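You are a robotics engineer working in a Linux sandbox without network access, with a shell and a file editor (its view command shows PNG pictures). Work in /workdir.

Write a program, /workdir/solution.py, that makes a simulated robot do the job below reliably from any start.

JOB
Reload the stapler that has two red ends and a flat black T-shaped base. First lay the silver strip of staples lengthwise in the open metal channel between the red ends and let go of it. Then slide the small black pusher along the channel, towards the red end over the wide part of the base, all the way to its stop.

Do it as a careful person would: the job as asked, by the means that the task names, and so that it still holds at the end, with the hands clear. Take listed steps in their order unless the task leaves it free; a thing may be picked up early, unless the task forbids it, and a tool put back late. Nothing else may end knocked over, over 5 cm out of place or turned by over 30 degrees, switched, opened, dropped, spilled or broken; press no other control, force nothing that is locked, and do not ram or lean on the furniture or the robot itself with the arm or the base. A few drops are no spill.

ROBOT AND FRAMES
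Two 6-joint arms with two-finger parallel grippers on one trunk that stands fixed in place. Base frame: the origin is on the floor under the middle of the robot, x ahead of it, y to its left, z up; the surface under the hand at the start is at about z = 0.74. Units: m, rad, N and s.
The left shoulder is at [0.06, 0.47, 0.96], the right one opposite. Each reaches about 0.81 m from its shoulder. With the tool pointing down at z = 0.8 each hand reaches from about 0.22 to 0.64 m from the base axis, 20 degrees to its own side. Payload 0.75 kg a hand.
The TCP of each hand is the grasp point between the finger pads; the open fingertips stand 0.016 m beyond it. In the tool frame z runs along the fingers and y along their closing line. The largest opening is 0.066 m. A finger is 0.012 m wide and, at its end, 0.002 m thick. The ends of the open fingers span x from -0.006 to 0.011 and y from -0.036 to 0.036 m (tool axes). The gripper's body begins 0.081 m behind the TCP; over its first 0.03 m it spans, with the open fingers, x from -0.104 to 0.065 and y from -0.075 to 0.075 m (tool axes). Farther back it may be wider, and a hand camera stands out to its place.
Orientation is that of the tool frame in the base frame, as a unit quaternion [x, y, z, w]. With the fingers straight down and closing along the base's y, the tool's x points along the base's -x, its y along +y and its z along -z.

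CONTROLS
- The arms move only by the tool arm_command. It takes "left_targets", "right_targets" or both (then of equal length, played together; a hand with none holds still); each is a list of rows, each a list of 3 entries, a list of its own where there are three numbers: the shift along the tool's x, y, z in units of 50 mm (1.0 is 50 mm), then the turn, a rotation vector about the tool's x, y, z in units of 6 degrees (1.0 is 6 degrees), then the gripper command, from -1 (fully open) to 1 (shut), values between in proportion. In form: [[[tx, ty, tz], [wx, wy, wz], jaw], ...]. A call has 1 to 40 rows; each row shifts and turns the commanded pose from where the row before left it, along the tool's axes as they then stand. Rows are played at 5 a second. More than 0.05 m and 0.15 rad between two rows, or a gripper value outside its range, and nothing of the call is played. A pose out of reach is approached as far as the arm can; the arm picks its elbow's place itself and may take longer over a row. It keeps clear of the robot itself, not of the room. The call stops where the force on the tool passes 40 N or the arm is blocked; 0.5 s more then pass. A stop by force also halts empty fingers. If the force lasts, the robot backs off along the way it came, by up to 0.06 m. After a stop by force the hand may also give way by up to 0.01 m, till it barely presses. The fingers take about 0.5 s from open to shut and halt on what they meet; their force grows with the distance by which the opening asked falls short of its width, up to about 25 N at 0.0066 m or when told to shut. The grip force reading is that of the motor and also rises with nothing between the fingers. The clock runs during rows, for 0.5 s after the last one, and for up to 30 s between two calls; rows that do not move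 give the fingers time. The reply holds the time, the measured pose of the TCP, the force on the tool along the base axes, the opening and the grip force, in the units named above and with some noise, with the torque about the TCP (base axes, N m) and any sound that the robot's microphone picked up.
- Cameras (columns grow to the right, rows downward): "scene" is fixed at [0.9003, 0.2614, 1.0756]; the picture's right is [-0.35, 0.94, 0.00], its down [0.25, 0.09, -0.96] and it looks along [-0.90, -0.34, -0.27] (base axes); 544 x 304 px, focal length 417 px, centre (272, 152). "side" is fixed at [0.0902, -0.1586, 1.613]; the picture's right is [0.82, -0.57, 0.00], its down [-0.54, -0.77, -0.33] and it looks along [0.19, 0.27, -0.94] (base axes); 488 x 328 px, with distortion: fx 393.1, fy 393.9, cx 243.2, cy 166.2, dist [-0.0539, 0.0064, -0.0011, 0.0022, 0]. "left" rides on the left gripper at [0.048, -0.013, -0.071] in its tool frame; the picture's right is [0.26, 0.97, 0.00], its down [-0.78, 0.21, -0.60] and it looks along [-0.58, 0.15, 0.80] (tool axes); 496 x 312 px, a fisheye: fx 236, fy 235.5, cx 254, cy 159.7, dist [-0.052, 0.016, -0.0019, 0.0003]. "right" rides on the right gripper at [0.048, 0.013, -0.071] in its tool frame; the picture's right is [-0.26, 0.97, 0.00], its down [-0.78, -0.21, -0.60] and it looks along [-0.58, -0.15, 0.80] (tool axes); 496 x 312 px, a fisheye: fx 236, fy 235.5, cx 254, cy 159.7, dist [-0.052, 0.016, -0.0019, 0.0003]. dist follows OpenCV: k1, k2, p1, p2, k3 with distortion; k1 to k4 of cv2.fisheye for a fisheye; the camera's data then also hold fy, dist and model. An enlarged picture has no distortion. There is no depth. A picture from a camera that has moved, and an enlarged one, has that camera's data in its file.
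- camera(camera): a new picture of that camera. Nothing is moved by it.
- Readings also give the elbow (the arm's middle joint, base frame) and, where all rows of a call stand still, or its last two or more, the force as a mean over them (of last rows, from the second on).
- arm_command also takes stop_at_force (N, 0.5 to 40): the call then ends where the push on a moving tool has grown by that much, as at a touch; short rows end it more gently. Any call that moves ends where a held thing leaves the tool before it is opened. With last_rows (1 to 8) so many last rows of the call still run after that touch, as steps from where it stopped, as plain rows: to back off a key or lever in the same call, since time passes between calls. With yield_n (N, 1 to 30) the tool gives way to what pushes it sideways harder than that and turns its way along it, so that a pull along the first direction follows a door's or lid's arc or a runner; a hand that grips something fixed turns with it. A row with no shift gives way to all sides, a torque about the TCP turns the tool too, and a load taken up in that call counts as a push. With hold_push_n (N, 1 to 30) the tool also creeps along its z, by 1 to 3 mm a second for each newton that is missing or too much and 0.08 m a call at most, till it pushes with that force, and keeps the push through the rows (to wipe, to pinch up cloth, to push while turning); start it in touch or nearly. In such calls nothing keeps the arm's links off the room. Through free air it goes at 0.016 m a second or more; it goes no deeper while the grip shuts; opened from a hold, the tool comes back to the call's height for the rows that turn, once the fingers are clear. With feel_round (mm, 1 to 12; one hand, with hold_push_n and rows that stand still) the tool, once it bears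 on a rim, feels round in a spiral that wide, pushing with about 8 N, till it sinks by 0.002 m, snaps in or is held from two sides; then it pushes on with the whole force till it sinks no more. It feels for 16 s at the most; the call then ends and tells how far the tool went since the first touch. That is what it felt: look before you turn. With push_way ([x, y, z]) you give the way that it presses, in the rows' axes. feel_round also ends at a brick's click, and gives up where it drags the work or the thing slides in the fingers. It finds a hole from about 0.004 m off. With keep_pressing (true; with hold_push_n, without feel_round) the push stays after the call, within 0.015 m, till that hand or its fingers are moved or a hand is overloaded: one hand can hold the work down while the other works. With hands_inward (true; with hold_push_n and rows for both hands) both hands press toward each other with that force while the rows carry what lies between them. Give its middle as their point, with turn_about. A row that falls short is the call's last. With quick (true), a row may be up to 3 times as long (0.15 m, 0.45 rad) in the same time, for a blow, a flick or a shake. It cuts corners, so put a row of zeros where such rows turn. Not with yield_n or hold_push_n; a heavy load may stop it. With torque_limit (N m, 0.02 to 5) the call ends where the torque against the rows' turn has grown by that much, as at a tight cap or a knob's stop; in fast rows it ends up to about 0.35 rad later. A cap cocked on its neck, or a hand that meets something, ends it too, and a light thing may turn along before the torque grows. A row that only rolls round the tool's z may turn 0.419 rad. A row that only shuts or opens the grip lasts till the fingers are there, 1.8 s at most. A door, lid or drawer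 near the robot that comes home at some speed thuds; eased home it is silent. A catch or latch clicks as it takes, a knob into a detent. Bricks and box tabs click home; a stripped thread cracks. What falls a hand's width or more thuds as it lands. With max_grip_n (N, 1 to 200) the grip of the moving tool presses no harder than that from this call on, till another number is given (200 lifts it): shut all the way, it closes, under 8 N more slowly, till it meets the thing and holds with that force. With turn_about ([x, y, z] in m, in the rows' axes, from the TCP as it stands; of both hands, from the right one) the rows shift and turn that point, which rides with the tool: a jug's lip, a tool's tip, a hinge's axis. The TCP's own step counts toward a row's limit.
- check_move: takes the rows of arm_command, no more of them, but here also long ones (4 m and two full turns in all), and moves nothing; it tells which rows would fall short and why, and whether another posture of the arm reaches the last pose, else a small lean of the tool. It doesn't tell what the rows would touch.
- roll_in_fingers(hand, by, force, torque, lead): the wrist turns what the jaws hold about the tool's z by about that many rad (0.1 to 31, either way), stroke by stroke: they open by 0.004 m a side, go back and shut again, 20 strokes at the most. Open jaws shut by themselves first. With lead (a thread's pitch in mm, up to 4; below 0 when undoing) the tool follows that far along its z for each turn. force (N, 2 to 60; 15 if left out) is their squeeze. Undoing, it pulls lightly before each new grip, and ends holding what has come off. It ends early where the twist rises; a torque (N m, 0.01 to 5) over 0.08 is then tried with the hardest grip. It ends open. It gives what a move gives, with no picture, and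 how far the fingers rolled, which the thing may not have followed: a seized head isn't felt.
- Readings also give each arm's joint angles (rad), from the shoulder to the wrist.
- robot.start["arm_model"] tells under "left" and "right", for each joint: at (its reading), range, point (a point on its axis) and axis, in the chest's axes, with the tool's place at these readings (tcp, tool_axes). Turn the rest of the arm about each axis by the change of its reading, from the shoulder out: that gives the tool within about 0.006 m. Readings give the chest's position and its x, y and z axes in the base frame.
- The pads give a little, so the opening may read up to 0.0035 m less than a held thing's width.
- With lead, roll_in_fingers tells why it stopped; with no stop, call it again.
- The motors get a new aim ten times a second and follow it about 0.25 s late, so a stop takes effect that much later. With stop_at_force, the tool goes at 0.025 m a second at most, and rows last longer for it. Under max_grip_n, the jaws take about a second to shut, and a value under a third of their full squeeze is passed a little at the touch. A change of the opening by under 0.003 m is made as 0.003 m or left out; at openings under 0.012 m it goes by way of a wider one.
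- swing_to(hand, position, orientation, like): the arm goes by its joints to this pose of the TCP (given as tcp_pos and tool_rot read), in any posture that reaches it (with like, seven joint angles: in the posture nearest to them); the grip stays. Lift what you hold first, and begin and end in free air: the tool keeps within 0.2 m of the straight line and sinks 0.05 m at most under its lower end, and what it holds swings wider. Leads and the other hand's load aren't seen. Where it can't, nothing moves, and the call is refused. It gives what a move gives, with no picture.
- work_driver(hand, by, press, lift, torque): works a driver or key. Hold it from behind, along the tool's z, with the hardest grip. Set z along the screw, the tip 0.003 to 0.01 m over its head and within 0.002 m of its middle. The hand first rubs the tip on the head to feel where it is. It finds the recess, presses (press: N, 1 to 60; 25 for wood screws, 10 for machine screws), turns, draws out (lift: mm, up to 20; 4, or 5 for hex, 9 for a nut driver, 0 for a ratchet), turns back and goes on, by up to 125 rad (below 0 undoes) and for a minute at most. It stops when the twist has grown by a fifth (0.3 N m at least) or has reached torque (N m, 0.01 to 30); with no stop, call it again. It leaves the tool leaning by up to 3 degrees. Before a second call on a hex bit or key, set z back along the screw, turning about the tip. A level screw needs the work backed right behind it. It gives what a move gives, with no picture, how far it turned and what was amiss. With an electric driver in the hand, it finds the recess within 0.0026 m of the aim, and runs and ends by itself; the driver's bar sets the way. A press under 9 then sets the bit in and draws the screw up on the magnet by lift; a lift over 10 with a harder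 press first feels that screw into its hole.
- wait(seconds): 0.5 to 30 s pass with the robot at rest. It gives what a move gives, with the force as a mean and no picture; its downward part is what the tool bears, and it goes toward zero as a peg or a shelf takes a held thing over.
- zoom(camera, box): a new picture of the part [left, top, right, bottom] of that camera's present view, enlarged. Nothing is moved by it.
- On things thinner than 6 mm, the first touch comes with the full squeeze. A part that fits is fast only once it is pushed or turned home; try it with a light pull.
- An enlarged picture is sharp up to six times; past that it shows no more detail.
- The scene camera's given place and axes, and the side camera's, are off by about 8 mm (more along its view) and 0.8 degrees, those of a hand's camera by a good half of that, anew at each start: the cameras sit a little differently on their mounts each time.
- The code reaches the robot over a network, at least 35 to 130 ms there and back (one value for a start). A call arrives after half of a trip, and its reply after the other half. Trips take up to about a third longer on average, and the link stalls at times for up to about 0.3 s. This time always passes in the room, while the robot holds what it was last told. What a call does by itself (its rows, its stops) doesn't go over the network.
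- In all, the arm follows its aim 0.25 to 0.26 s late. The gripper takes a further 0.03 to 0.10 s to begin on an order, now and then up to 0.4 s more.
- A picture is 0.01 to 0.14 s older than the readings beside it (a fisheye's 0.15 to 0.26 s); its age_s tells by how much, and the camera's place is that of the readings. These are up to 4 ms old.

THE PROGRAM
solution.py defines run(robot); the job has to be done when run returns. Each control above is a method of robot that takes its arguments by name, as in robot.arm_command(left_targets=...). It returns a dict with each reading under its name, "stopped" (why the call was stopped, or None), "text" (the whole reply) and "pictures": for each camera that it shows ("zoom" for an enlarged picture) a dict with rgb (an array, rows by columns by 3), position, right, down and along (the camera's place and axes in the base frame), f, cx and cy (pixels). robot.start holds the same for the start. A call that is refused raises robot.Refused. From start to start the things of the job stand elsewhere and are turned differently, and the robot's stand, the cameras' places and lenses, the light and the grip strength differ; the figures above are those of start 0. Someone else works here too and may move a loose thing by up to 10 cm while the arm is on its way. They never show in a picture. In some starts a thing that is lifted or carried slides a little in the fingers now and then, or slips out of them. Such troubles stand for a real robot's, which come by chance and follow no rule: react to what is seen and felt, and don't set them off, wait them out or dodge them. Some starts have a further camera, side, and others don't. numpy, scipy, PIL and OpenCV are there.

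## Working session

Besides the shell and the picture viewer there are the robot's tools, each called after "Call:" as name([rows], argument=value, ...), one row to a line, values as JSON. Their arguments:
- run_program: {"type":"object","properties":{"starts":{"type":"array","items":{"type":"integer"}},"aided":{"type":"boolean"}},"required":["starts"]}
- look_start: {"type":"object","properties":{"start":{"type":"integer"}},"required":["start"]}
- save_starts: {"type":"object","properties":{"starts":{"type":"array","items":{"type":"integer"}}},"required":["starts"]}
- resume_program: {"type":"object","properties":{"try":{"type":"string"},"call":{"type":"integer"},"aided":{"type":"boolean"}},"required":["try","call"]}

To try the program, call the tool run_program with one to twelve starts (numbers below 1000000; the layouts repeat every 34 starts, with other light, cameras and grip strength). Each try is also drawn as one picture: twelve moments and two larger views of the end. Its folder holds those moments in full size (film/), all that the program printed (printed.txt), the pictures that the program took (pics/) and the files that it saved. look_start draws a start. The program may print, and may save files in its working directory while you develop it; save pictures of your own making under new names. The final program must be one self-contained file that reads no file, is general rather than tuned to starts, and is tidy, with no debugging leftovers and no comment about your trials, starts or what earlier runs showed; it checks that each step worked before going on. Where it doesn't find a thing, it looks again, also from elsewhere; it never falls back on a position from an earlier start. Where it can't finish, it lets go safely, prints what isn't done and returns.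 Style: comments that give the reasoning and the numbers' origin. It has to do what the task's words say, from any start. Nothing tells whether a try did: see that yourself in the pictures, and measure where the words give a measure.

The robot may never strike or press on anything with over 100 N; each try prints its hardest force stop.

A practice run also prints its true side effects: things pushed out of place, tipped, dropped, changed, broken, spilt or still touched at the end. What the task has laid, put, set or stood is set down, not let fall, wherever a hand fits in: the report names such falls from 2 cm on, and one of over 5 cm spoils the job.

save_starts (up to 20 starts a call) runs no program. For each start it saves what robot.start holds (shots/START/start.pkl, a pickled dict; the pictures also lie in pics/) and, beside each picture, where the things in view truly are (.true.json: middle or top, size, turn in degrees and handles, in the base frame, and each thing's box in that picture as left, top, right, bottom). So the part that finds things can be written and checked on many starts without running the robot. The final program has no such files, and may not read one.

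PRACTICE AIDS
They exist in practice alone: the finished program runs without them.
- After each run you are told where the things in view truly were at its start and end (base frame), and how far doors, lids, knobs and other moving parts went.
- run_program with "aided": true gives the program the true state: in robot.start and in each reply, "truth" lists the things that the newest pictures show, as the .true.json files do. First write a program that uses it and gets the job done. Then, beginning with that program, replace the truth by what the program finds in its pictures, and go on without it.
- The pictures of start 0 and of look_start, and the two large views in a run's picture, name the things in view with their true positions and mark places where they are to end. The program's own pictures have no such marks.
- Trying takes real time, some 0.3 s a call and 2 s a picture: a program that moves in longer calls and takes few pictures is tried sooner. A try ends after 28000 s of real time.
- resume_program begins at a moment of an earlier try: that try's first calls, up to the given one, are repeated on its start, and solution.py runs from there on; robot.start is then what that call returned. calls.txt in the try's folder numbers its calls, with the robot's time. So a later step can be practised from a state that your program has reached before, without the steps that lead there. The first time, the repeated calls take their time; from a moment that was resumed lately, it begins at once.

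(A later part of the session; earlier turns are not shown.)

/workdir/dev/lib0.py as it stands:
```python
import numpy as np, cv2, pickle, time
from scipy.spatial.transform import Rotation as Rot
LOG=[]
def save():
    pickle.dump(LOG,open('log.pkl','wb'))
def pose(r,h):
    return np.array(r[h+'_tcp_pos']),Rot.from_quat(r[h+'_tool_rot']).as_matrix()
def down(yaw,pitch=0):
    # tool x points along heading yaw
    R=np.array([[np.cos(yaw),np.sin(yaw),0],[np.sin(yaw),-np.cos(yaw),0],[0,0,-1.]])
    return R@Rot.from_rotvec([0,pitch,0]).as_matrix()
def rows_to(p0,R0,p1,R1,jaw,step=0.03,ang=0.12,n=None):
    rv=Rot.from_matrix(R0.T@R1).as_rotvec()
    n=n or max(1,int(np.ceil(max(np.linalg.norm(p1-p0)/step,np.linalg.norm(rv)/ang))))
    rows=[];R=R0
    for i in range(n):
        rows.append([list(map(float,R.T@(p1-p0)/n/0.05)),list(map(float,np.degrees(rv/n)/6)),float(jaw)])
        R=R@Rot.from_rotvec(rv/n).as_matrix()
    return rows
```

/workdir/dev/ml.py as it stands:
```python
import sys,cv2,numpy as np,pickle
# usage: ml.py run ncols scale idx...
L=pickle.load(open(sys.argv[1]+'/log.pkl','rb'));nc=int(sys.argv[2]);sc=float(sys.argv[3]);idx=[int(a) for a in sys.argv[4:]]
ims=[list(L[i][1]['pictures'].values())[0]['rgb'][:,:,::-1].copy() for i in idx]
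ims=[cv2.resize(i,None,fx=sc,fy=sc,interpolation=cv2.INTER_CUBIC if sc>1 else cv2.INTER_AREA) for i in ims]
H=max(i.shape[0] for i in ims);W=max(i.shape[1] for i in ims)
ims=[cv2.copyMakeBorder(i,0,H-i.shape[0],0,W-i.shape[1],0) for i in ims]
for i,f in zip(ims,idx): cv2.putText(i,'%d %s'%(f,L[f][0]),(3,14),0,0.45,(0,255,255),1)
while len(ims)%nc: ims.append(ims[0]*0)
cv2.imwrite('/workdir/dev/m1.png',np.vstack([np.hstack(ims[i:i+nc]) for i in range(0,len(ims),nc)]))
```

View /workdir/dev/m1.png

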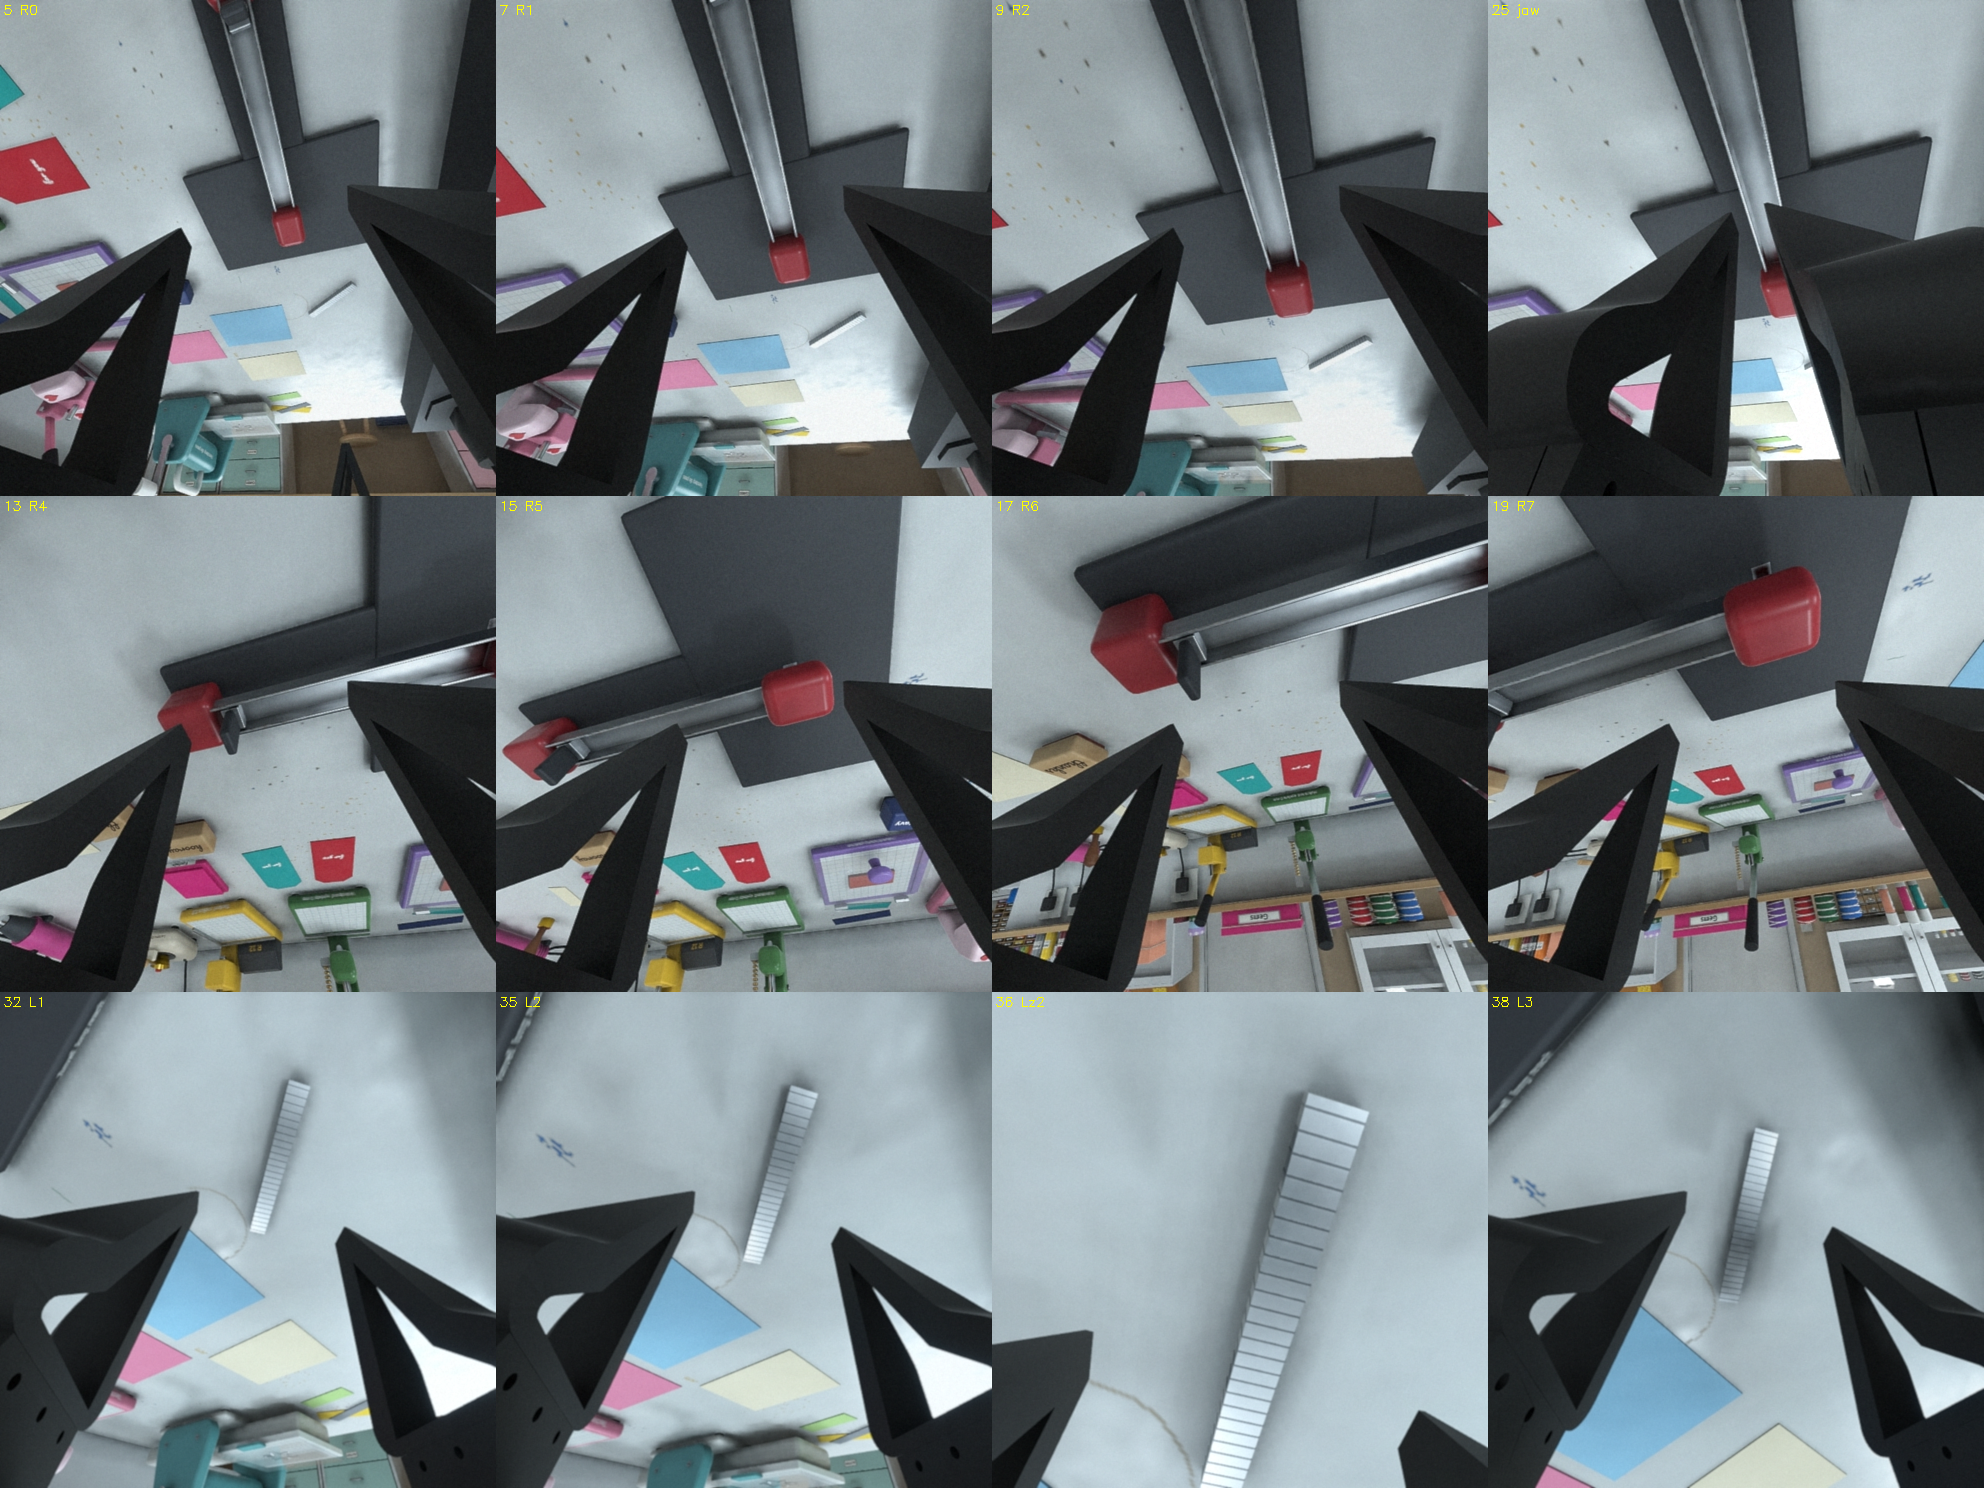

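```bash
cd /workdir; cat > dev/geo.py <<'E'
import numpy as np, cv2, pickle, itertools
from scipy.spatial.transform import Rotation as Rot
from scipy.optimize import least_squares
np.set_printoptions(precision=4,suppress=True,linewidth=200)
def frame(R=np.eye(3),p=(0,0,0)):
    T=np.eye(4);T[:3,:3]=R;T[:3,3]=p;return T
def twist(v): return frame(Rot.from_rotvec(v[3:]).as_matrix(),v[:3])
def untwist(T): return np.r_[T[:3,3],Rot.from_matrix(T[:3,:3]).as_rotvec()]
inv=np.linalg.inv
def app(T,P): return P@T[:3,:3].T+T[:3,3]
class Pic:
    def __init__(s,d):
        s.rgb=d['rgb'];s.f=d['f'];s.c=np.array([d['cx'],d['cy']])-0.5
        R=np.c_[d['right'],d['down'],d['along']];u,_,v=np.linalg.svd(R);s.T=frame(u@v,d['position'])
        im=s.rgb.astype(np.float32);s.grey=im.mean(2)
        s.red=im[...,0]-(im[...,1]+im[...,2])/2
    def px(s,Pc): return Pc[...,:2]/np.maximum(Pc[...,2:],1e-3)*s.f+s.c
def sample(im,uv):
    sh=uv.shape[:-1];uv=uv.reshape(sh[0],-1,2).astype(np.float32)
    return cv2.remap(im,uv[...,0],uv[...,1],cv2.INTER_LINEAR,borderMode=cv2.BORDER_REPLICATE).reshape(sh)
def load(run):
    return pickle.load(open(run+'/log.pkl','rb'))
def tool(r,h): return frame(Rot.from_quat(r[h+'_tool_rot']).as_matrix(),r[h+'_tcp_pos'])
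E
cat > dev/ba.py <<'E'
from geo import *
import sys
names=dict(bt=.008,br=.003,wx0=.01,wx1=.15,wy=.11,sy=.03,sx0=-.15,rx0=-.148,rx1=-.108,ry=.022,rz=.05,rr=.005,fx0=.051,fx1=.099,fy=.018,fz0=.03,fz1=.062,fr=.007,cy=.012,cz=.048,px=-.1,ph=.003,py=.008,pz=.078,pr=.002)
def boxes(g):
    return [((g['wx0'],-g['wy'],0),(g['wx1'],g['wy'],g['bt']),g['br'],0),((g['sx0'],-g['sy'],0),(g['wx0']+.003,g['sy'],g['bt']),g['br'],0),
     ((g['rx0'],-g['ry'],g['bt']),(g['rx1'],g['ry'],g['rz']),g['rr'],1),((g['fx0'],-g['fy'],g['fz0']),(g['fx1'],g['fy'],g['fz1']),g['fr'],1),
     ((g['px']-g['ph'],-g['py'],.046),(g['px']+g['ph'],g['py'],g['pz']),g['pr'],3)]
def pts(g,eye,sel=None):
    P=[];D=[];N=[];K=[];V=[];B=[]
    bx=boxes(g)
    for bi,(lo,hi,r,k) in enumerate(bx):
        lo=np.array(lo)+r;hi=np.array(hi)-r
        for a in range(3):
            if k==0 and a==2: continue
            b,c=(a+1)%3,(a+2)%3
            for sb,sc in itertools.product((-1,1),(-1,1)):
                n=24 if k==0 else 6
                p=np.zeros((n,3));p[:,a]=np.linspace(lo[a],hi[a],n);p[:,b]=hi[b] if sb>0 else lo[b];p[:,c]=hi[c] if sc>0 else lo[c]
                d=np.eye(3)[a];o=np.eye(3)[b]*sb+np.eye(3)[c]*sc
                nn=np.cross(d,p-eye);nn/=np.linalg.norm(nn,axis=1)[:,None];nn*=np.sign(nn@o)[:,None]
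                V.append((nn[:,b]*sb>=0)&(nn[:,c]*sc>=0));P.append(p+r*nn);D.append(np.tile(d,(n,1)));N.append(nn);K+=[k]*n;B+=[bi]*n
    for s in(-1,1):
        n=30;p=np.c_[np.linspace(-.085,.045,n),np.full(n,s*g['cy']),np.full(n,g['cz'])]
        P.append(p);D.append(np.tile([1,0,0],(n,1)));N.append(np.tile([0,s,0],(n,1)));K+=[2]*n;V.append(np.ones(n,bool));B+=[5]*n
    P,D,N,V=map(np.concatenate,(P,D,N,V));K=np.array(K);B=np.array(B)
    if sel is not None: return P[sel]
    for bi,(lo,hi,r,k) in enumerate(bx+[((-.108,-g['cy']-.001,.034),(.051,g['cy']+.001,g['cz']),0,2)]):
        t0=(np.array(lo)-.0005-eye)/(P-eye);t1=(np.array(hi)+.0005-eye)/(P-eye)
        tn=np.minimum(t0,t1).max(1);tf=np.maximum(t0,t1).min(1)
        V&=~((tn<tf)&((tn<1)|(K==0)|((K==3)&(k!=1)))&(B!=bi))
    return P,D,N,K,V
def measure(pic,T,g,rng):
    eye=inv(T)[:3,3];P,D,N,K,V=pts(g,eye)
    u=pic.px(app(T,P));t=pic.px(app(T,P+1e-4*D))-u;t/=np.linalg.norm(t,axis=1)[:,None]+1e-12
    n=np.c_[-t[:,1],t[:,0]];n*=np.sign(((pic.px(app(T,P+1e-4*N))-u)*n).sum(1))[:,None]
    H,W=pic.grey.shape;V&=(u[:,0]>3)&(u[:,0]<W-4)&(u[:,1]>3)&(u[:,1]<H-4)&(app(T,P)[:,2]>.02)
    V&=sample(pic.mask,u[:,None])[:,0]<.5
    i=np.nonzero(V)[0];s=np.arange(-rng-2,rng+2.01,.25)
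    q=u[i,None,None]+n[i,None,None]*s[None,:,None,None]+t[i,None,None]*np.arange(-2,3)[None,None,:,None]
    G=sample(pic.grey,q).mean(2);Rr=sample(pic.red,q).mean(2)
    from scipy.ndimage import gaussian_filter1d as gf
    k=K[i][:,None]
    resp=np.where(k==0,gf(G,3,order=1),np.where(k==1,-gf(Rr,3,order=1),np.where(k==3,gf(G+Rr,3,order=1),-4*gf(G,4,order=2))))*4
    resp[:,:8]=0;resp[:,-8:]=0
    j=resp.argmax(1);ok=resp.max(1)>np.where(K[i]==0,15,6)
    return i[ok],(u[i]+n[i]*s[j][:,None])[ok],n[i][ok],K[i][ok],u[i]
def fit(pic,T,g,rngs):
    for rng in rngs:
        i,m,n,K,u=measure(pic,T,g,rng)
        def f(v):
            T2=twist(v)@T
            return np.r_[((pic.px(app(T2,pts(g,inv(T2)[:3,3],i)))-m)*n).sum(1)*np.where((K>1)&(rng>6),0,1),v[:3]/.02]
        T=twist(least_squares(f,np.zeros(6),loss='cauchy',f_scale=max(.5,rng/5),x_scale=.01).x)@T
    return T
if __name__=='__main__':
    L=load('runs/004_start0');L0=load('runs/003_start0')
    W=frame(Rot.from_euler('z',90,degrees=True).as_matrix(),(.34,-.05,.74))
    ims=[Pic(L[i][1]['pictures']['zoom']).grey for i in range(5,22,2)];ims2=[Pic(L[i][1]['pictures']['zoom']).grey for i in range(6,23,2)]
    masks=[cv2.dilate((np.max(x,0)<55).astype(np.float32),np.ones((k,k))) for x,k in((ims2,31),(ims,19))]
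    views=[];g=dict(names)
    for LL,i in [(L,0),(L,1),(L0,0),(L0,1),(L0,2)]+[(L,i) for i in range(5,23)]:
        p=Pic(LL[i][1]['pictures']['zoom']);hand=LL is L and i>=5
        p.mask=masks[i%2] if hand else p.grey*0
        T=inv(p.T)@W
        if hand and i%2==0: T=views[-1][1]
        elif not hand and len(views)>=2: T=views[1 if i==2 else 0][1]
        else: T=fit(p,T,g,[30,20,12,8,4])
        views.append([p,T,(i-5)//2+2 if hand else [0,1,0,0,1][len(views)],i])
    nv=max(v[2] for v in views)+1
    free=[k for k in g if k not in('wy','wx1')]
    for it,rng in enumerate([8,6,4,3,2]):
        M=[measure(p,T,g,rng*(2 if p.f>1300 else 1)) for p,T,_,_ in views]
        def f(x):
            g2=dict(g);g2.update({k:g[k]+x[j] for j,k in enumerate(free)});r=[x[:len(free)]/.01]
            for (p,T,k,_),(i,m,n,K,u) in zip(views,M):
                T2=twist(x[len(free)+6*k:][:6])@T
                r.append(((p.px(app(T2,pts(g2,inv(T2)[:3,3],i)))-m)*n).sum(1))
            return np.concatenate(r)
        s=least_squares(f,np.zeros(len(free)+6*nv),loss='cauchy',f_scale=max(.4,rng/6),x_scale=.01,max_nfev=5)
        x=s.x;g.update({k:g[k]+x[j] for j,k in enumerate(free)})
        for v in views: v[1]=twist(x[len(free)+6*v[2]:][:6])@v[1]
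        print(np.median(abs(s.fun)),{k:round(float(v)*1e3,1) for k,v in g.items()},flush=True)
    out=[]
    for (p,T,k,i),m in zip(views,M):
        Tc=W@inv(T)
        if k>=2 and i%2:
            Tt=tool(L[i][2],'right');Tt2=Tc@inv(p.T)@Tt
            print(i,'tcp err',(Tt2[:3,3]-Tt[:3,3])*1e3,np.degrees(Rot.from_matrix(Tt2[:3,:3]@Tt[:3,:3].T).as_rotvec()),L[i][2]['right_joint angles'])
        im=p.rgb[:,:,::-1].copy()
        for u in m[4]: cv2.circle(im,tuple((u*16).astype(int)),12,(0,255,0),-1,cv2.LINE_AA,4)
        out.append(cv2.copyMakeBorder(im,0,496-im.shape[0],0,544-im.shape[1],0))
    cv2.imwrite('dev/m1.png',np.vstack([np.hstack([out[j] for j in r]) for r in([0,3,1],[9,17,19])]))
    pickle.dump((g,[(v[1],v[2],v[3]) for v in views]),open('dev/ba.pkl','wb'))
E
time python3 dev/ba.py
```

```text
1.1196220001616064 {'bt': 7.9, 'br': 1.8, 'wx0': 9.0, 'wx1': 150.0, 'wy': 110.0, 'sy': 31.3, 'sx0': -151.2, 'rx0': -147.1, 'rx1': -108.8, 'ry': 21.0, 'rz': 49.9, 'rr': 7.0, 'fx0': 51.4, 'fx1': 98.5, 'fy': 17.2, 'fz0': 35.2, 'fz1': 62.4, 'fr': 7.3, 'cy': 10.9, 'cz': 48.1, 'px': -97.8, 'ph': 3.8, 'py': 7.7, 'pz': 76.6, 'pr': 2.4}
0.7613162037782931 {'bt': 9.6, 'br': 3.3, 'wx0': 8.9, 'wx1': 150.0, 'wy': 110.0, 'sy': 32.8, 'sx0': -149.8, 'rx0': -145.5, 'rx1': -109.5, 'ry': 19.7, 'rz': 52.0, 'rr': 8.8, 'fx0': 52.9, 'fx1': 97.8, 'fy': 15.6, 'fz0': 36.0, 'fz1': 63.8, 'fr': 4.4, 'cy': 10.1, 'cz': 48.2, 'px': -98.4, 'ph': 3.0, 'py': 7.8, 'pz': 75.2, 'pr': 2.1}
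0.4596730415126025 {'bt': 8.4, 'br': 1.8, 'wx0': 9.8, 'wx1': 150.0, 'wy': 110.0, 'sy': 34.2, 'sx0': -157.5, 'rx0': -146.7, 'rx1': -109.0, 'ry': 18.5, 'rz': 49.8, 'rr': 8.7, 'fx0': 53.9, 'fx1': 96.7, 'fy': 13.5, 'fz0': 37.0, 'fz1': 62.7, 'fr': 0.4, 'cy': 10.1, 'cz': 47.8, 'px': -97.1, 'ph': 2.2, 'py': 7.3, 'pz': 74.0, 'pr': -0.2}
0.31256814298037666 {'bt': 9.8, 'br': 2.1, 'wx0': 8.6, 'wx1': 150.0, 'wy': 110.0, 'sy': 34.5, 'sx0': -142.1, 'rx0': -147.1, 'rx1': -110.2, 'ry': 17.8, 'rz': 49.2, 'rr': 5.8, 'fx0': 54.0, 'fx1': 96.1, 'fy': 13.2, 'fz0': 37.9, 'fz1': 63.9, 'fr': -0.3, 'cy': 10.1, 'cz': 48.1, 'px': -98.4, 'ph': 2.0, 'py': 7.0, 'pz': 73.9, 'pr': -1.2}
0.2802945265389323 {'bt': 9.6, 'br': 2.0, 'wx0': 6.5, 'wx1': 150.0, 'wy': 110.0, 'sy': 34.7, 'sx0': -144.0, 'rx0': -147.6, 'rx1': -110.5, 'ry': 18.0, 'rz': 49.4, 'rr': 6.3, 'fx0': 54.6, 'fx1': 96.1, 'fy': 13.7, 'fz0': 36.6, 'fz1': 63.7, 'fr': 1.6, 'cy': 10.1, 'cz': 48.0, 'px': -98.8, 'ph': 1.7, 'py': 6.8, 'pz': 73.8, 'pr': -2.0}
5 tcp err [-3.9363 30.2174 -8.8411] [-2.5614 -3.073  -1.7978] [0.958, 0.476, 0.0, 1.248, -0.005, 1.415, -0.609]
7 tcp err [-2.8788 32.2457 -7.331 ] [-3.586  -2.9562 -1.874 ] [0.958, 0.539, 0.0, 1.368, -0.005, 1.223, -0.611]
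9 tcp err [ -0.0529 -43.724   -2.9187] [ 8.7627 -1.0483  0.8764] [0.958, 0.595, 0.0, 1.414, -0.005, 1.122, -0.611]
11 tcp err [ 3.4494 10.1818 -2.6885] [-0.4192 -0.5021 -1.1566] [1.028, 0.482, 0.0, 1.461, -0.005, 1.22, 1.026]
13 tcp err [-31.3828  41.077  -55.5244] [-22.2336 -44.2051 -14.3256] [0.918, 0.419, 0.0, 1.705, -0.003, 1.035, 0.918]
15 tcp err [  4.1112  11.2677 -13.2061] [ 0.1554 -2.6841 -1.0247] [1.063, 0.735, 0.0, 1.107, -0.003, 1.295, 1.059]
17 tcp err [ 1.949   9.1422 -0.433 ] [ 1.4291  0.6914 -0.1445] [1.049, 0.354, 0.0, 1.881, -0.55, 0.775, 1.414]
19 tcp err [ 0.7356 10.6598  6.5248] [-0.9502  1.9186 -1.757 ] [1.173, 0.674, 0.0, 1.319, -0.476, 1.021, 1.401]
21 tcp err [ 1.5361 -2.74   -6.4378] [ 0.4595 -1.5694 -0.6604] [0.934, 0.703, 0.0, 1.114, 0.033, 1.58, 0.145]
real	2m8.259s
user	2m10.188s
sys	0m0.203s
```

View /workdir/dev/m1.png

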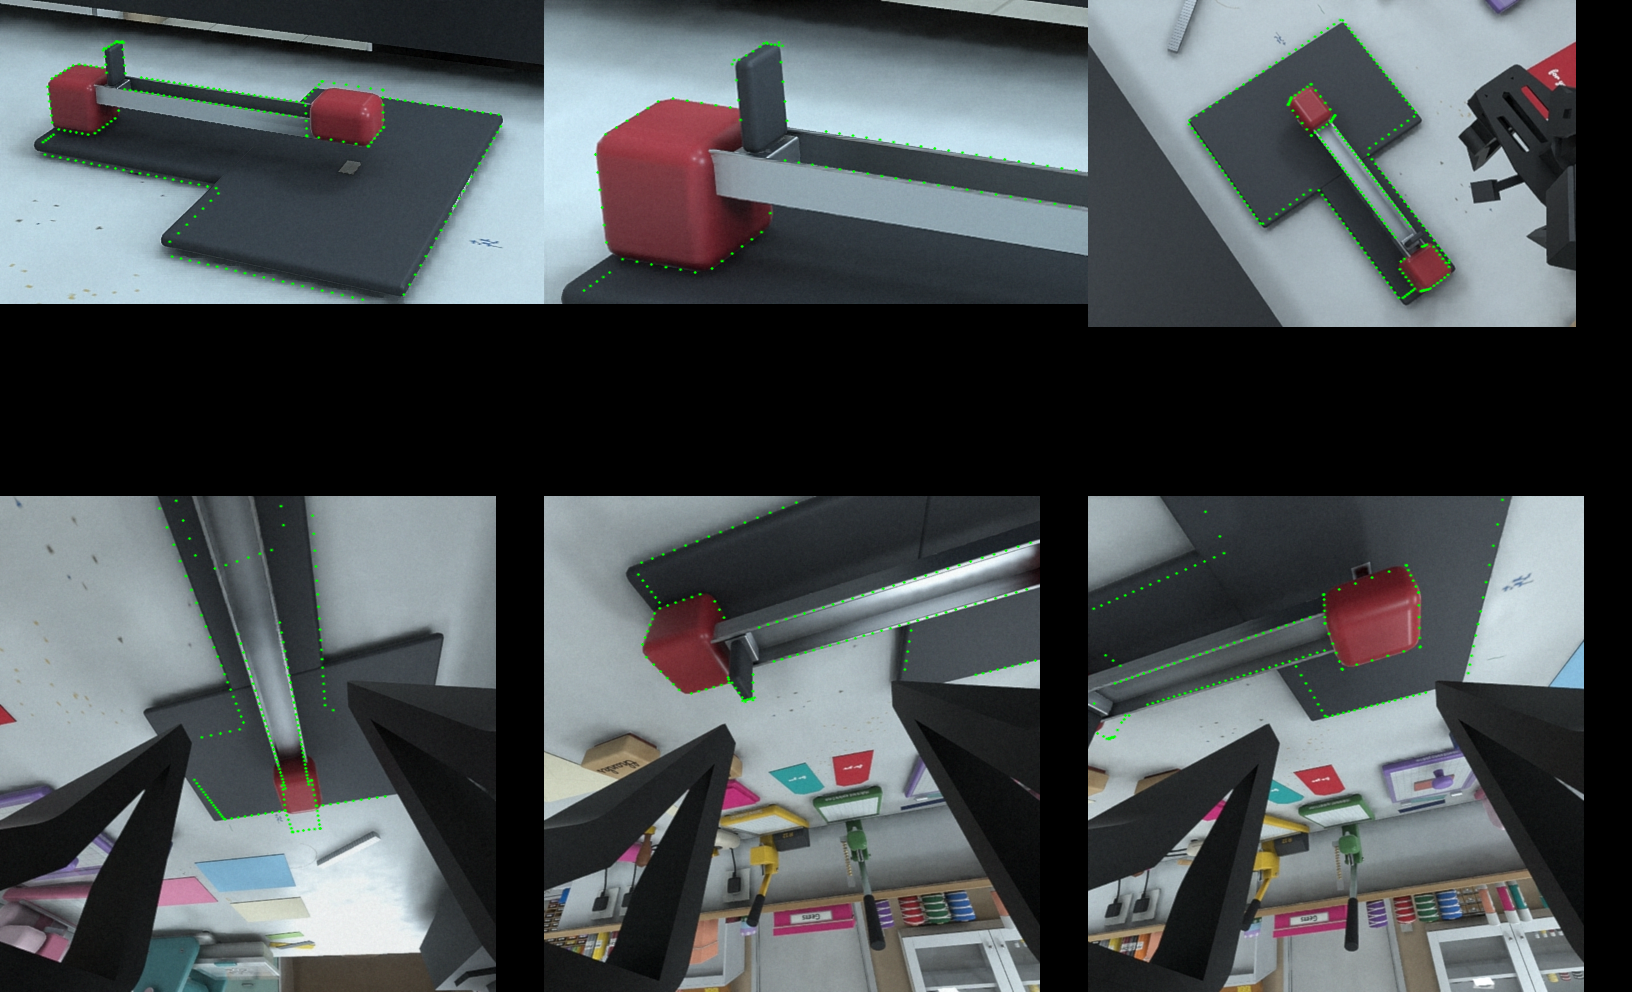

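```bash
cd /workdir; sed -i 's/^names=.*/names=dict(bt=.010,br=.003,wx0=.0,wx1=.15,wy=.11,sy=.033,sx0=-.15,rx0=-.147,rx1=-.109,ry=.019,rz=.05,rr=.005,fx0=.053,fx1=.097,fy=.015,fz0=.034,fz1=.062,fr=.006,cy=.010,cz=.048,px=-.1,ph=.003,py=.007,pz=.075,pr=.002)/; s/\[30,20,12,8,4\]/[14,12,8,4]/; s/max_nfev=5/max_nfev=8/; s/x_scale=.01).x)@T/x_scale=.01,max_nfev=10).x)@T/; s/\[8,6,4,3,2\]/[5,4,3,2,2]/' dev/ba.py; time python3 dev/ba.py
```

```text
0.2768933734800293 {'bt': 10.9, 'br': 5.0, 'wx0': -0.7, 'wx1': 150.0, 'wy': 110.0, 'sy': 34.8, 'sx0': -150.5, 'rx0': -147.5, 'rx1': -110.4, 'ry': 17.9, 'rz': 48.8, 'rr': 4.9, 'fx0': 53.0, 'fx1': 95.8, 'fy': 15.5, 'fz0': 33.7, 'fz1': 61.4, 'fr': 7.9, 'cy': 10.1, 'cz': 47.3, 'px': -99.6, 'ph': 3.0, 'py': 7.8, 'pz': 74.2, 'pr': 1.8}
0.21050082673380255 {'bt': 10.3, 'br': 4.6, 'wx0': -0.6, 'wx1': 150.0, 'wy': 110.0, 'sy': 34.8, 'sx0': -150.1, 'rx0': -147.8, 'rx1': -110.5, 'ry': 17.8, 'rz': 48.1, 'rr': 4.9, 'fx0': 52.8, 'fx1': 95.4, 'fy': 15.6, 'fz0': 33.0, 'fz1': 60.7, 'fr': 8.0, 'cy': 10.1, 'cz': 46.6, 'px': -99.9, 'ph': 1.3, 'py': 6.6, 'pz': 72.2, 'pr': -3.4}
0.21928132099720704 {'bt': 10.1, 'br': 4.5, 'wx0': -0.3, 'wx1': 150.0, 'wy': 110.0, 'sy': 34.8, 'sx0': -150.0, 'rx0': -147.7, 'rx1': -110.5, 'ry': 17.7, 'rz': 47.7, 'rr': 4.8, 'fx0': 52.7, 'fx1': 95.4, 'fy': 15.7, 'fz0': 32.5, 'fz1': 60.5, 'fr': 8.4, 'cy': 10.1, 'cz': 46.3, 'px': -100.0, 'ph': 1.2, 'py': 6.4, 'pz': 71.6, 'pr': -3.8}
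0.1803509800987796 {'bt': 8.7, 'br': 3.5, 'wx0': 0.0, 'wx1': 150.0, 'wy': 110.0, 'sy': 34.7, 'sx0': -149.6, 'rx0': -147.8, 'rx1': -110.3, 'ry': 17.8, 'rz': 47.0, 'rr': 5.7, 'fx0': 52.4, 'fx1': 95.3, 'fy': 15.9, 'fz0': 31.3, 'fz1': 59.2, 'fr': 8.6, 'cy': 10.1, 'cz': 45.1, 'px': -100.0, 'ph': 0.9, 'py': 6.1, 'pz': 70.3, 'pr': -4.8}
0.20074636994548273 {'bt': 8.3, 'br': 3.6, 'wx0': 0.1, 'wx1': 150.0, 'wy': 110.0, 'sy': 34.7, 'sx0': -149.5, 'rx0': -147.4, 'rx1': -109.9, 'ry': 17.9, 'rz': 47.2, 'rr': 6.2, 'fx0': 52.5, 'fx1': 95.3, 'fy': 15.9, 'fz0': 30.9, 'fz1': 58.7, 'fr': 8.5, 'cy': 10.1, 'cz': 44.8, 'px': -99.5, 'ph': 1.3, 'py': 6.4, 'pz': 70.4, 'pr': -3.7}
5 tcp err [-0.4237  9.0426 -7.0801] [ 0.8177 -1.6542 -0.7349] [0.958, 0.476, 0.0, 1.248, -0.005, 1.415, -0.609]
7 tcp err [-0.5635  9.6446 -6.7177] [ 0.6554 -1.4683 -0.5448] [0.958, 0.539, 0.0, 1.368, -0.005, 1.223, -0.611]
9 tcp err [-0.5607  9.3979 -6.4717] [ 0.7597 -1.4326 -0.4653] [0.958, 0.595, 0.0, 1.414, -0.005, 1.122, -0.611]
11 tcp err [ 2.9128  5.6638 -6.7429] [ 0.7211 -0.9426 -0.4809] [1.028, 0.482, 0.0, 1.461, -0.005, 1.22, 1.026]
13 tcp err [ 0.3529  7.4003 -9.3986] [-0.6431 -2.8826 -0.6067] [0.918, 0.419, 0.0, 1.705, -0.003, 1.035, 0.918]
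15 tcp err [ 1.9378  5.8846 -7.0935] [ 0.5521 -1.1008 -0.7513] [1.063, 0.735, 0.0, 1.107, -0.003, 1.295, 1.059]
17 tcp err [ 1.7029  8.2527 -4.1457] [ 1.3152 -0.056   0.0079] [1.049, 0.354, 0.0, 1.881, -0.55, 0.775, 1.414]
19 tcp err [ 1.6864  7.0897 -4.79  ] [ 1.1624 -0.5427 -0.031 ] [1.173, 0.674, 0.0, 1.319, -0.476, 1.021, 1.401]
21 tcp err [ 1.2173  6.7731 -8.945 ] [ 0.429  -1.6948 -0.6435] [0.934, 0.703, 0.0, 1.114, 0.033, 1.58, 0.145]
real	2m58.851s
user	3m1.891s
sys	0m0.218s
```

View /workdir/dev/m1.png

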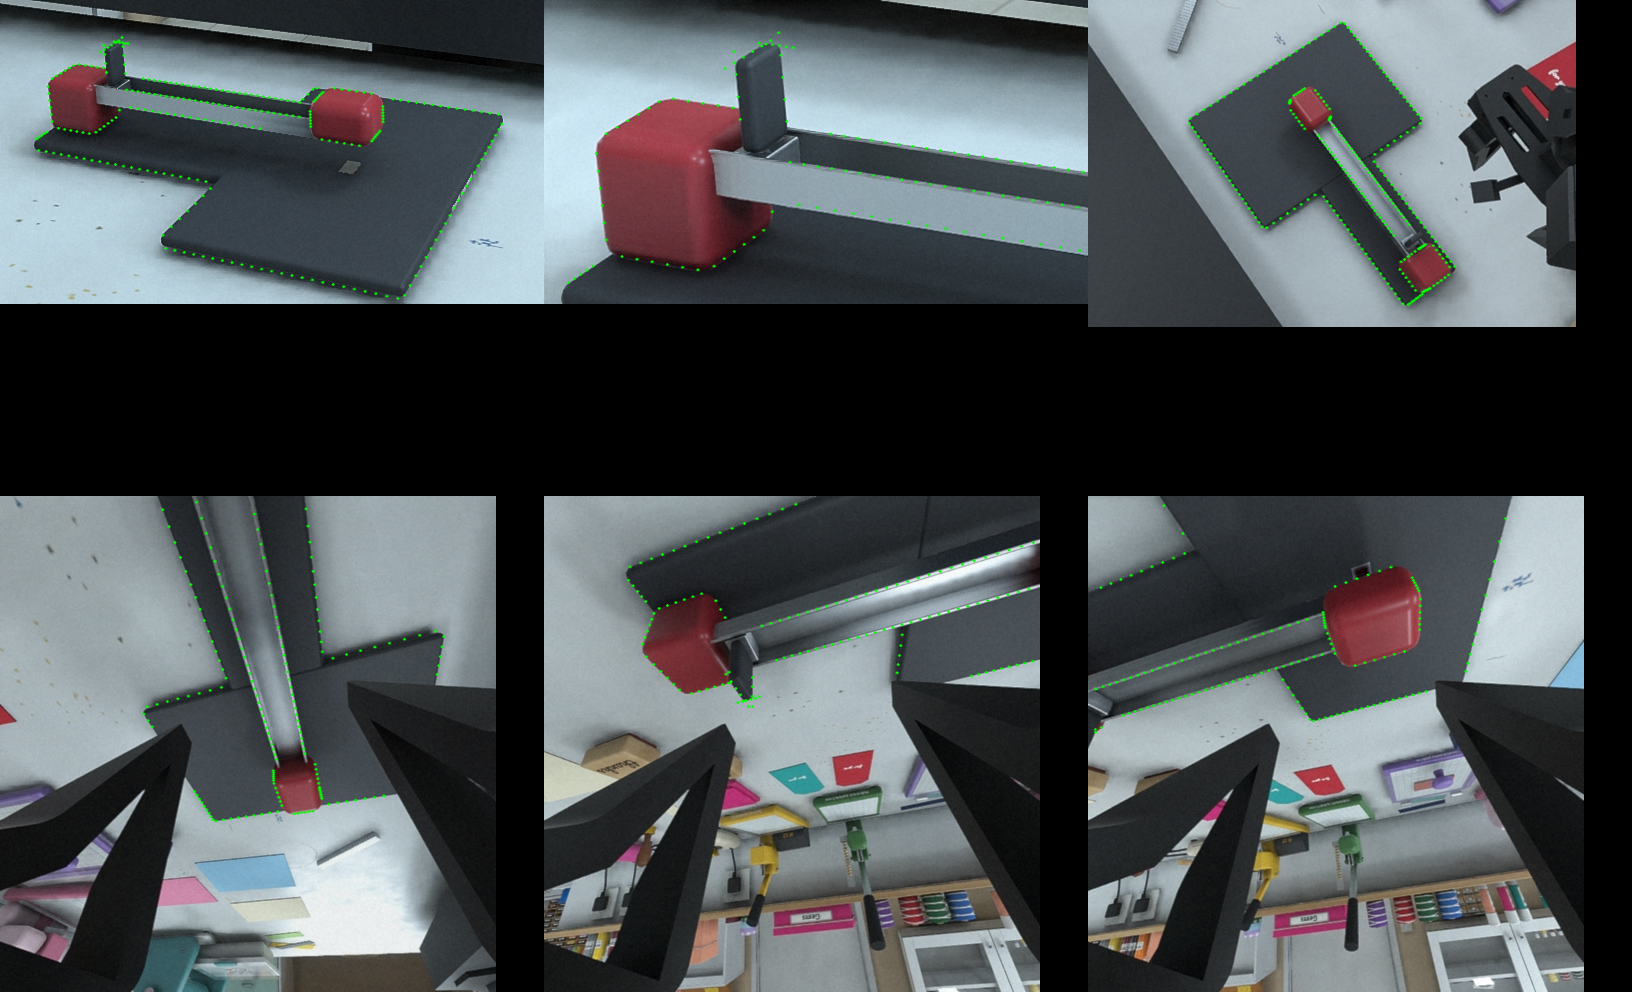

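```bash
cd /workdir; cat dev/lib0.py > solution.py; cat >> solution.py <<'E'
np.set_printoptions(precision=4,suppress=True,linewidth=200)
def run(robot):
    S={'r':robot.start}
    cmd={h:list(pose(robot.start,h)) for h in('left','right')}
    out=open('out.txt','w');MV=[]
    def P(*a): print(*a,file=out,flush=True)
    def rec(tag,r):
        LOG.append((tag,r,{k:v for k,v in S['r'].items() if k not in('pictures','text','truth')})); return r
    def go(h,p,R,jaw=-1,still=1,**k):
        p=np.array(p,float)
        rows=rows_to(*cmd[h],p,R,jaw,**k)+[[[0,0,0],[0,0,0],jaw]]*still
        r=S['r']=robot.arm_command(**{h+'_targets':rows}); cmd[h]=[p,R]
        q,Q=pose(r,h);MV.append((h,p,R,{k:v for k,v in r.items() if k not in('pictures','text','truth')}))
        P(h,'t',r['t'],'cmd',p,'err mm',(q-p)*1e3,'deg',np.degrees(Rot.from_matrix(Q@R.T).as_rotvec()).round(2),r[h+'_contact_force'],r[h+'_grip_width'],r[h+'_grip_force'],r['stopped'],[k for k in r if 'reach' in k])
    def z(tag,cam,box):
        try:
            r=rec(tag,robot.zoom(camera=cam,box=[int(b) for b in box])); q=r['pictures']['zoom']; P(len(LOG)-1,tag,box,q['rgb'].shape,q['f'],q['cx'],q['cy'],q['along'])
        except robot.Refused as e: P('refused',tag,e)
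    def zat(tag,cam,X,half):
        c=robot.camera(camera=cam)['pictures'][cam];d=np.array(X)-c['position'];v=np.array([d@c['right'],d@c['down']]);th=np.arctan2(np.linalg.norm(v),d@c['along'])
        u=v/np.linalg.norm(v)*(th*(1-.052*th*th) if cam in('left','right') else np.tan(th))*c['f']+[c['cx'],c['cy']]
        z(tag,cam,[max(0,u[0]-half),max(0,u[1]-half),u[0]+half,min(300,u[1]+half)])
    go('right',[.35,-.3,1.0],down(np.radians(180)))
    R=down(np.radians(90),np.radians(30));p=[.30,.36,.83]
    go('left',[.32,.33,.95],down(np.radians(90)))
    for jaw in(-1,-.5,0,.3,.62,1):
        go('left',p,R,jaw,still=3); z('Ljaw','left',[92,0,404,312]); z('Ljawz','left',[170,40,350,200])
    R=down(np.radians(270),np.radians(30));p=[.30,-.36,.83]
    go('right',[.32,-.33,.95],down(np.radians(270)))
    for jaw in(-1,-.5,0,.3,.62,1):
        go('right',p,R,jaw,still=3); z('Rjaw','right',[92,0,404,312]); z('Rjawz','right',[170,40,350,200])
    go('right',[.32,-.33,.98],down(np.radians(270)))
    go('left',[.32,.33,.95],down(np.radians(90)))
    go('right',[.36,.0,.93],down(np.radians(270),np.radians(-40)))
    for yaw in(90,180):
        go('left',[.36,.2,.88],down(np.radians(yaw)),.62,still=2)
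        zat('see','right',pose(S['r'],'left')[0]+[0,0,.01],35)
        zat('see','right',pose(S['r'],'left')[0]+[0,0,.06],120)
    pickle.dump(MV,open('mv.pkl','wb'))
    save()
E
```

```text
(no output)
```

Call:
run_program(starts=[0], aided=true)

```text
start 0: the program ran to its end; ended at 43 s after 52 calls; force stops 0; side effects: none; picture: runs/005_start0/film.png
truly, at the start (base frame, m): staple strip middle [0.303, 0.213, 0.744], turned -53.0 degrees; booklet stapler staple channel top [0.34, -0.08, 0.776], turned 180.0 degrees; booklet stapler staple pusher middle [0.34, -0.15, 0.793], slid to 0.0 (shut 0.0, open 0.046); booklet stapler arm middle [0.34, -0.01, 0.785], turned to -0.0 degrees (shut 0.0, open 5.0); booklet stapler middle [0.34, -0.05, 0.765], turned 180.0 degrees; rubber stamp middle [0.5, -0.27, 0.753], turned -90.0 degrees; rubber stamp middle [0.44, -0.34, 0.753], turned -84.0 degrees; ink cube middle [0.54, 0.12, 0.755], turned -100.0 degrees; gift tag middle [0.633, -0.19, 0.741], turned -85.0 degrees; gift tag middle [0.633, -0.1, 0.741], turned -94.0 degrees; card blank middle [0.46, 0.26, 0.741], turned -91.0 degrees; open ink pad middle [0.62, -0.32, 0.747], turned -90.0 degrees; envelope middle [0.46, -0.49, 0.741], turned -88.0 degrees; stamp platform lid middle [0.702, 0.09, 0.762], turned to -0.8 degrees (shut 0.0, open 168.0); card scrap middle [0.64, -0.45, 0.741], turned -105.0 degrees; eyelet press lever middle [0.821, -0.12, 0.941], turned to -0.0 degrees (shut 0.0, open 46.0)
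truly, at the end (base frame, m): staple strip middle [0.303, 0.213, 0.744], turned -53.0 degrees; booklet stapler staple channel top [0.34, -0.08, 0.776], turned 180.0 degrees; booklet stapler staple pusher middle [0.34, -0.15, 0.793], slid to 0.0 (shut 0.0, open 0.046); booklet stapler arm middle [0.34, -0.01, 0.785], turned to -0.0 degrees (shut 0.0, open 5.0); card blank middle [0.46, 0.26, 0.741], turned -91.0 degrees; booklet stapler middle [0.34, -0.05, 0.765], turned 180.0 degrees; ink cube middle [0.54, 0.12, 0.755], turned -100.0 degrees; card blank middle [0.46, 0.42, 0.741], turned -88.0 degrees; card blank middle [0.62, 0.3, 0.741], turned -91.0 degrees; gift tag middle [0.633, -0.1, 0.741], turned -94.0 degrees; rubber stamp middle [0.5, -0.27, 0.753], turned -90.0 degrees; stamp platform lid middle [0.702, 0.09, 0.762], turned to -0.8 degrees (shut 0.0, open 168.0); gift tag middle [0.633, -0.19, 0.741], turned -85.0 degrees; stamp platform middle [0.71, 0.09, 0.753], turned -90.0 degrees; rubber stamp middle [0.44, -0.34, 0.753], turned -84.0 degrees; card scrap middle [0.47, 0.59, 0.741], turned -80.0 degrees
truly, parts that move: booklet stapler staple pusher slides from 0 (shut) to 46 (open) mm: 0 at the start, 0 to 0 on the way, 0 at the end; booklet stapler arm turns from 0 (shut) to 5 (open) degrees: -0 at the start, -0 to -0 on the way, -0 at the end; stamp platform lid turns from 0 (shut) to 168 (open) degrees: -0.8 at the start, -0.8 to -0.8 on the way, -0.8 at the end; eyelet press lever turns from 0 (shut) to 46 (open) degrees: -0 at the start, -0 to -0 on the way, -0 at the end
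```

```bash
cd /workdir; tail -12 runs/005_start0/out.txt; python3 dev/ml.py runs/005_start0 4 1 24 25 26 27 1 9 11 21; python3 -c "
import cv2,numpy as np
i=cv2.imread('dev/m1.png');cv2.imwrite('dev/m1.png',(255*(i/255.)**.6).astype('uint8'))"
```

```text
right t 29.7 cmd [ 0.3  -0.36  0.83] err mm [3.5 3.  3.9] deg [ 0.93 -0.77 -0.05] [0.2, -0.5, 2.4] 0.0 19.7 None []
22 Rjaw [92, 0, 404, 312] (496, 496, 3) 233.7 263.0 257.3 [ 0.1644  0.1143 -0.9797]
23 Rjawz [170, 40, 350, 200] (496, 496, 3) 545.3 229.0 364.1 [ 0.1644  0.1143 -0.9797]
right t 31.7 cmd [ 0.32 -0.33  0.98] err mm [-1.8 -0.2 -7.1] deg [-0.41  1.05  0.16] [0.2, 1.0, -8.1] 0.0657 0.0 None []
left t 33.5 cmd [0.32 0.33 0.95] err mm [-2.3  0.8 -6. ] deg [ 0.16  0.81 -0.16] [1.1, -3.7, -8.6] 0.0655 0.0 None []
right t 36.6 cmd [0.36 0.   0.93] err mm [-1.  -3.2  1.6] deg [-0.41  0.05  0.1 ] [-9.0, -13.3, 1.2] 0.0657 0.1 None []
left t 38.8 cmd [0.36 0.2  0.88] err mm [-2.1  2.6  5.3] deg [-0.32  0.    0.32] [-9.2, 8.8, 2.0] 0.0122 0.1 None []
24 see [np.float64(248.17088762623837), np.float64(130.57647316060795), np.float64(318.17088762623837), np.float64(200.57647316060795)] (496, 496, 3) 1605.2 42.0 209.9 [ 0.1502  0.9561 -0.2514]
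25 see [np.float64(170.7552280715508), np.float64(84.9214372177293), np.float64(410.7552280715508), 300] (496, 496, 3) 349.7 154.1 165.6 [ 0.1502  0.9561 -0.2514]
left t 42.8 cmd [0.36 0.2  0.88] err mm [0.  0.3 4.6] deg [-0.46 -0.34  0.11] [-6.2, 6.5, 1.3] 0.0122 0.1 None []
26 see [np.float64(246.27303454149427), np.float64(130.0247467543879), np.float64(316.27303454149427), np.float64(200.0247467543879)] (496, 496, 3) 1608.2 55.9 209.4 [ 0.1502  0.9561 -0.2514]
27 see [np.float64(168.87421572369124), np.float64(84.64397545926892), np.float64(408.87421572369124), 300] (496, 496, 3) 351.6 159.0 165.8 [ 0.1502  0.9561 -0.2514]
```

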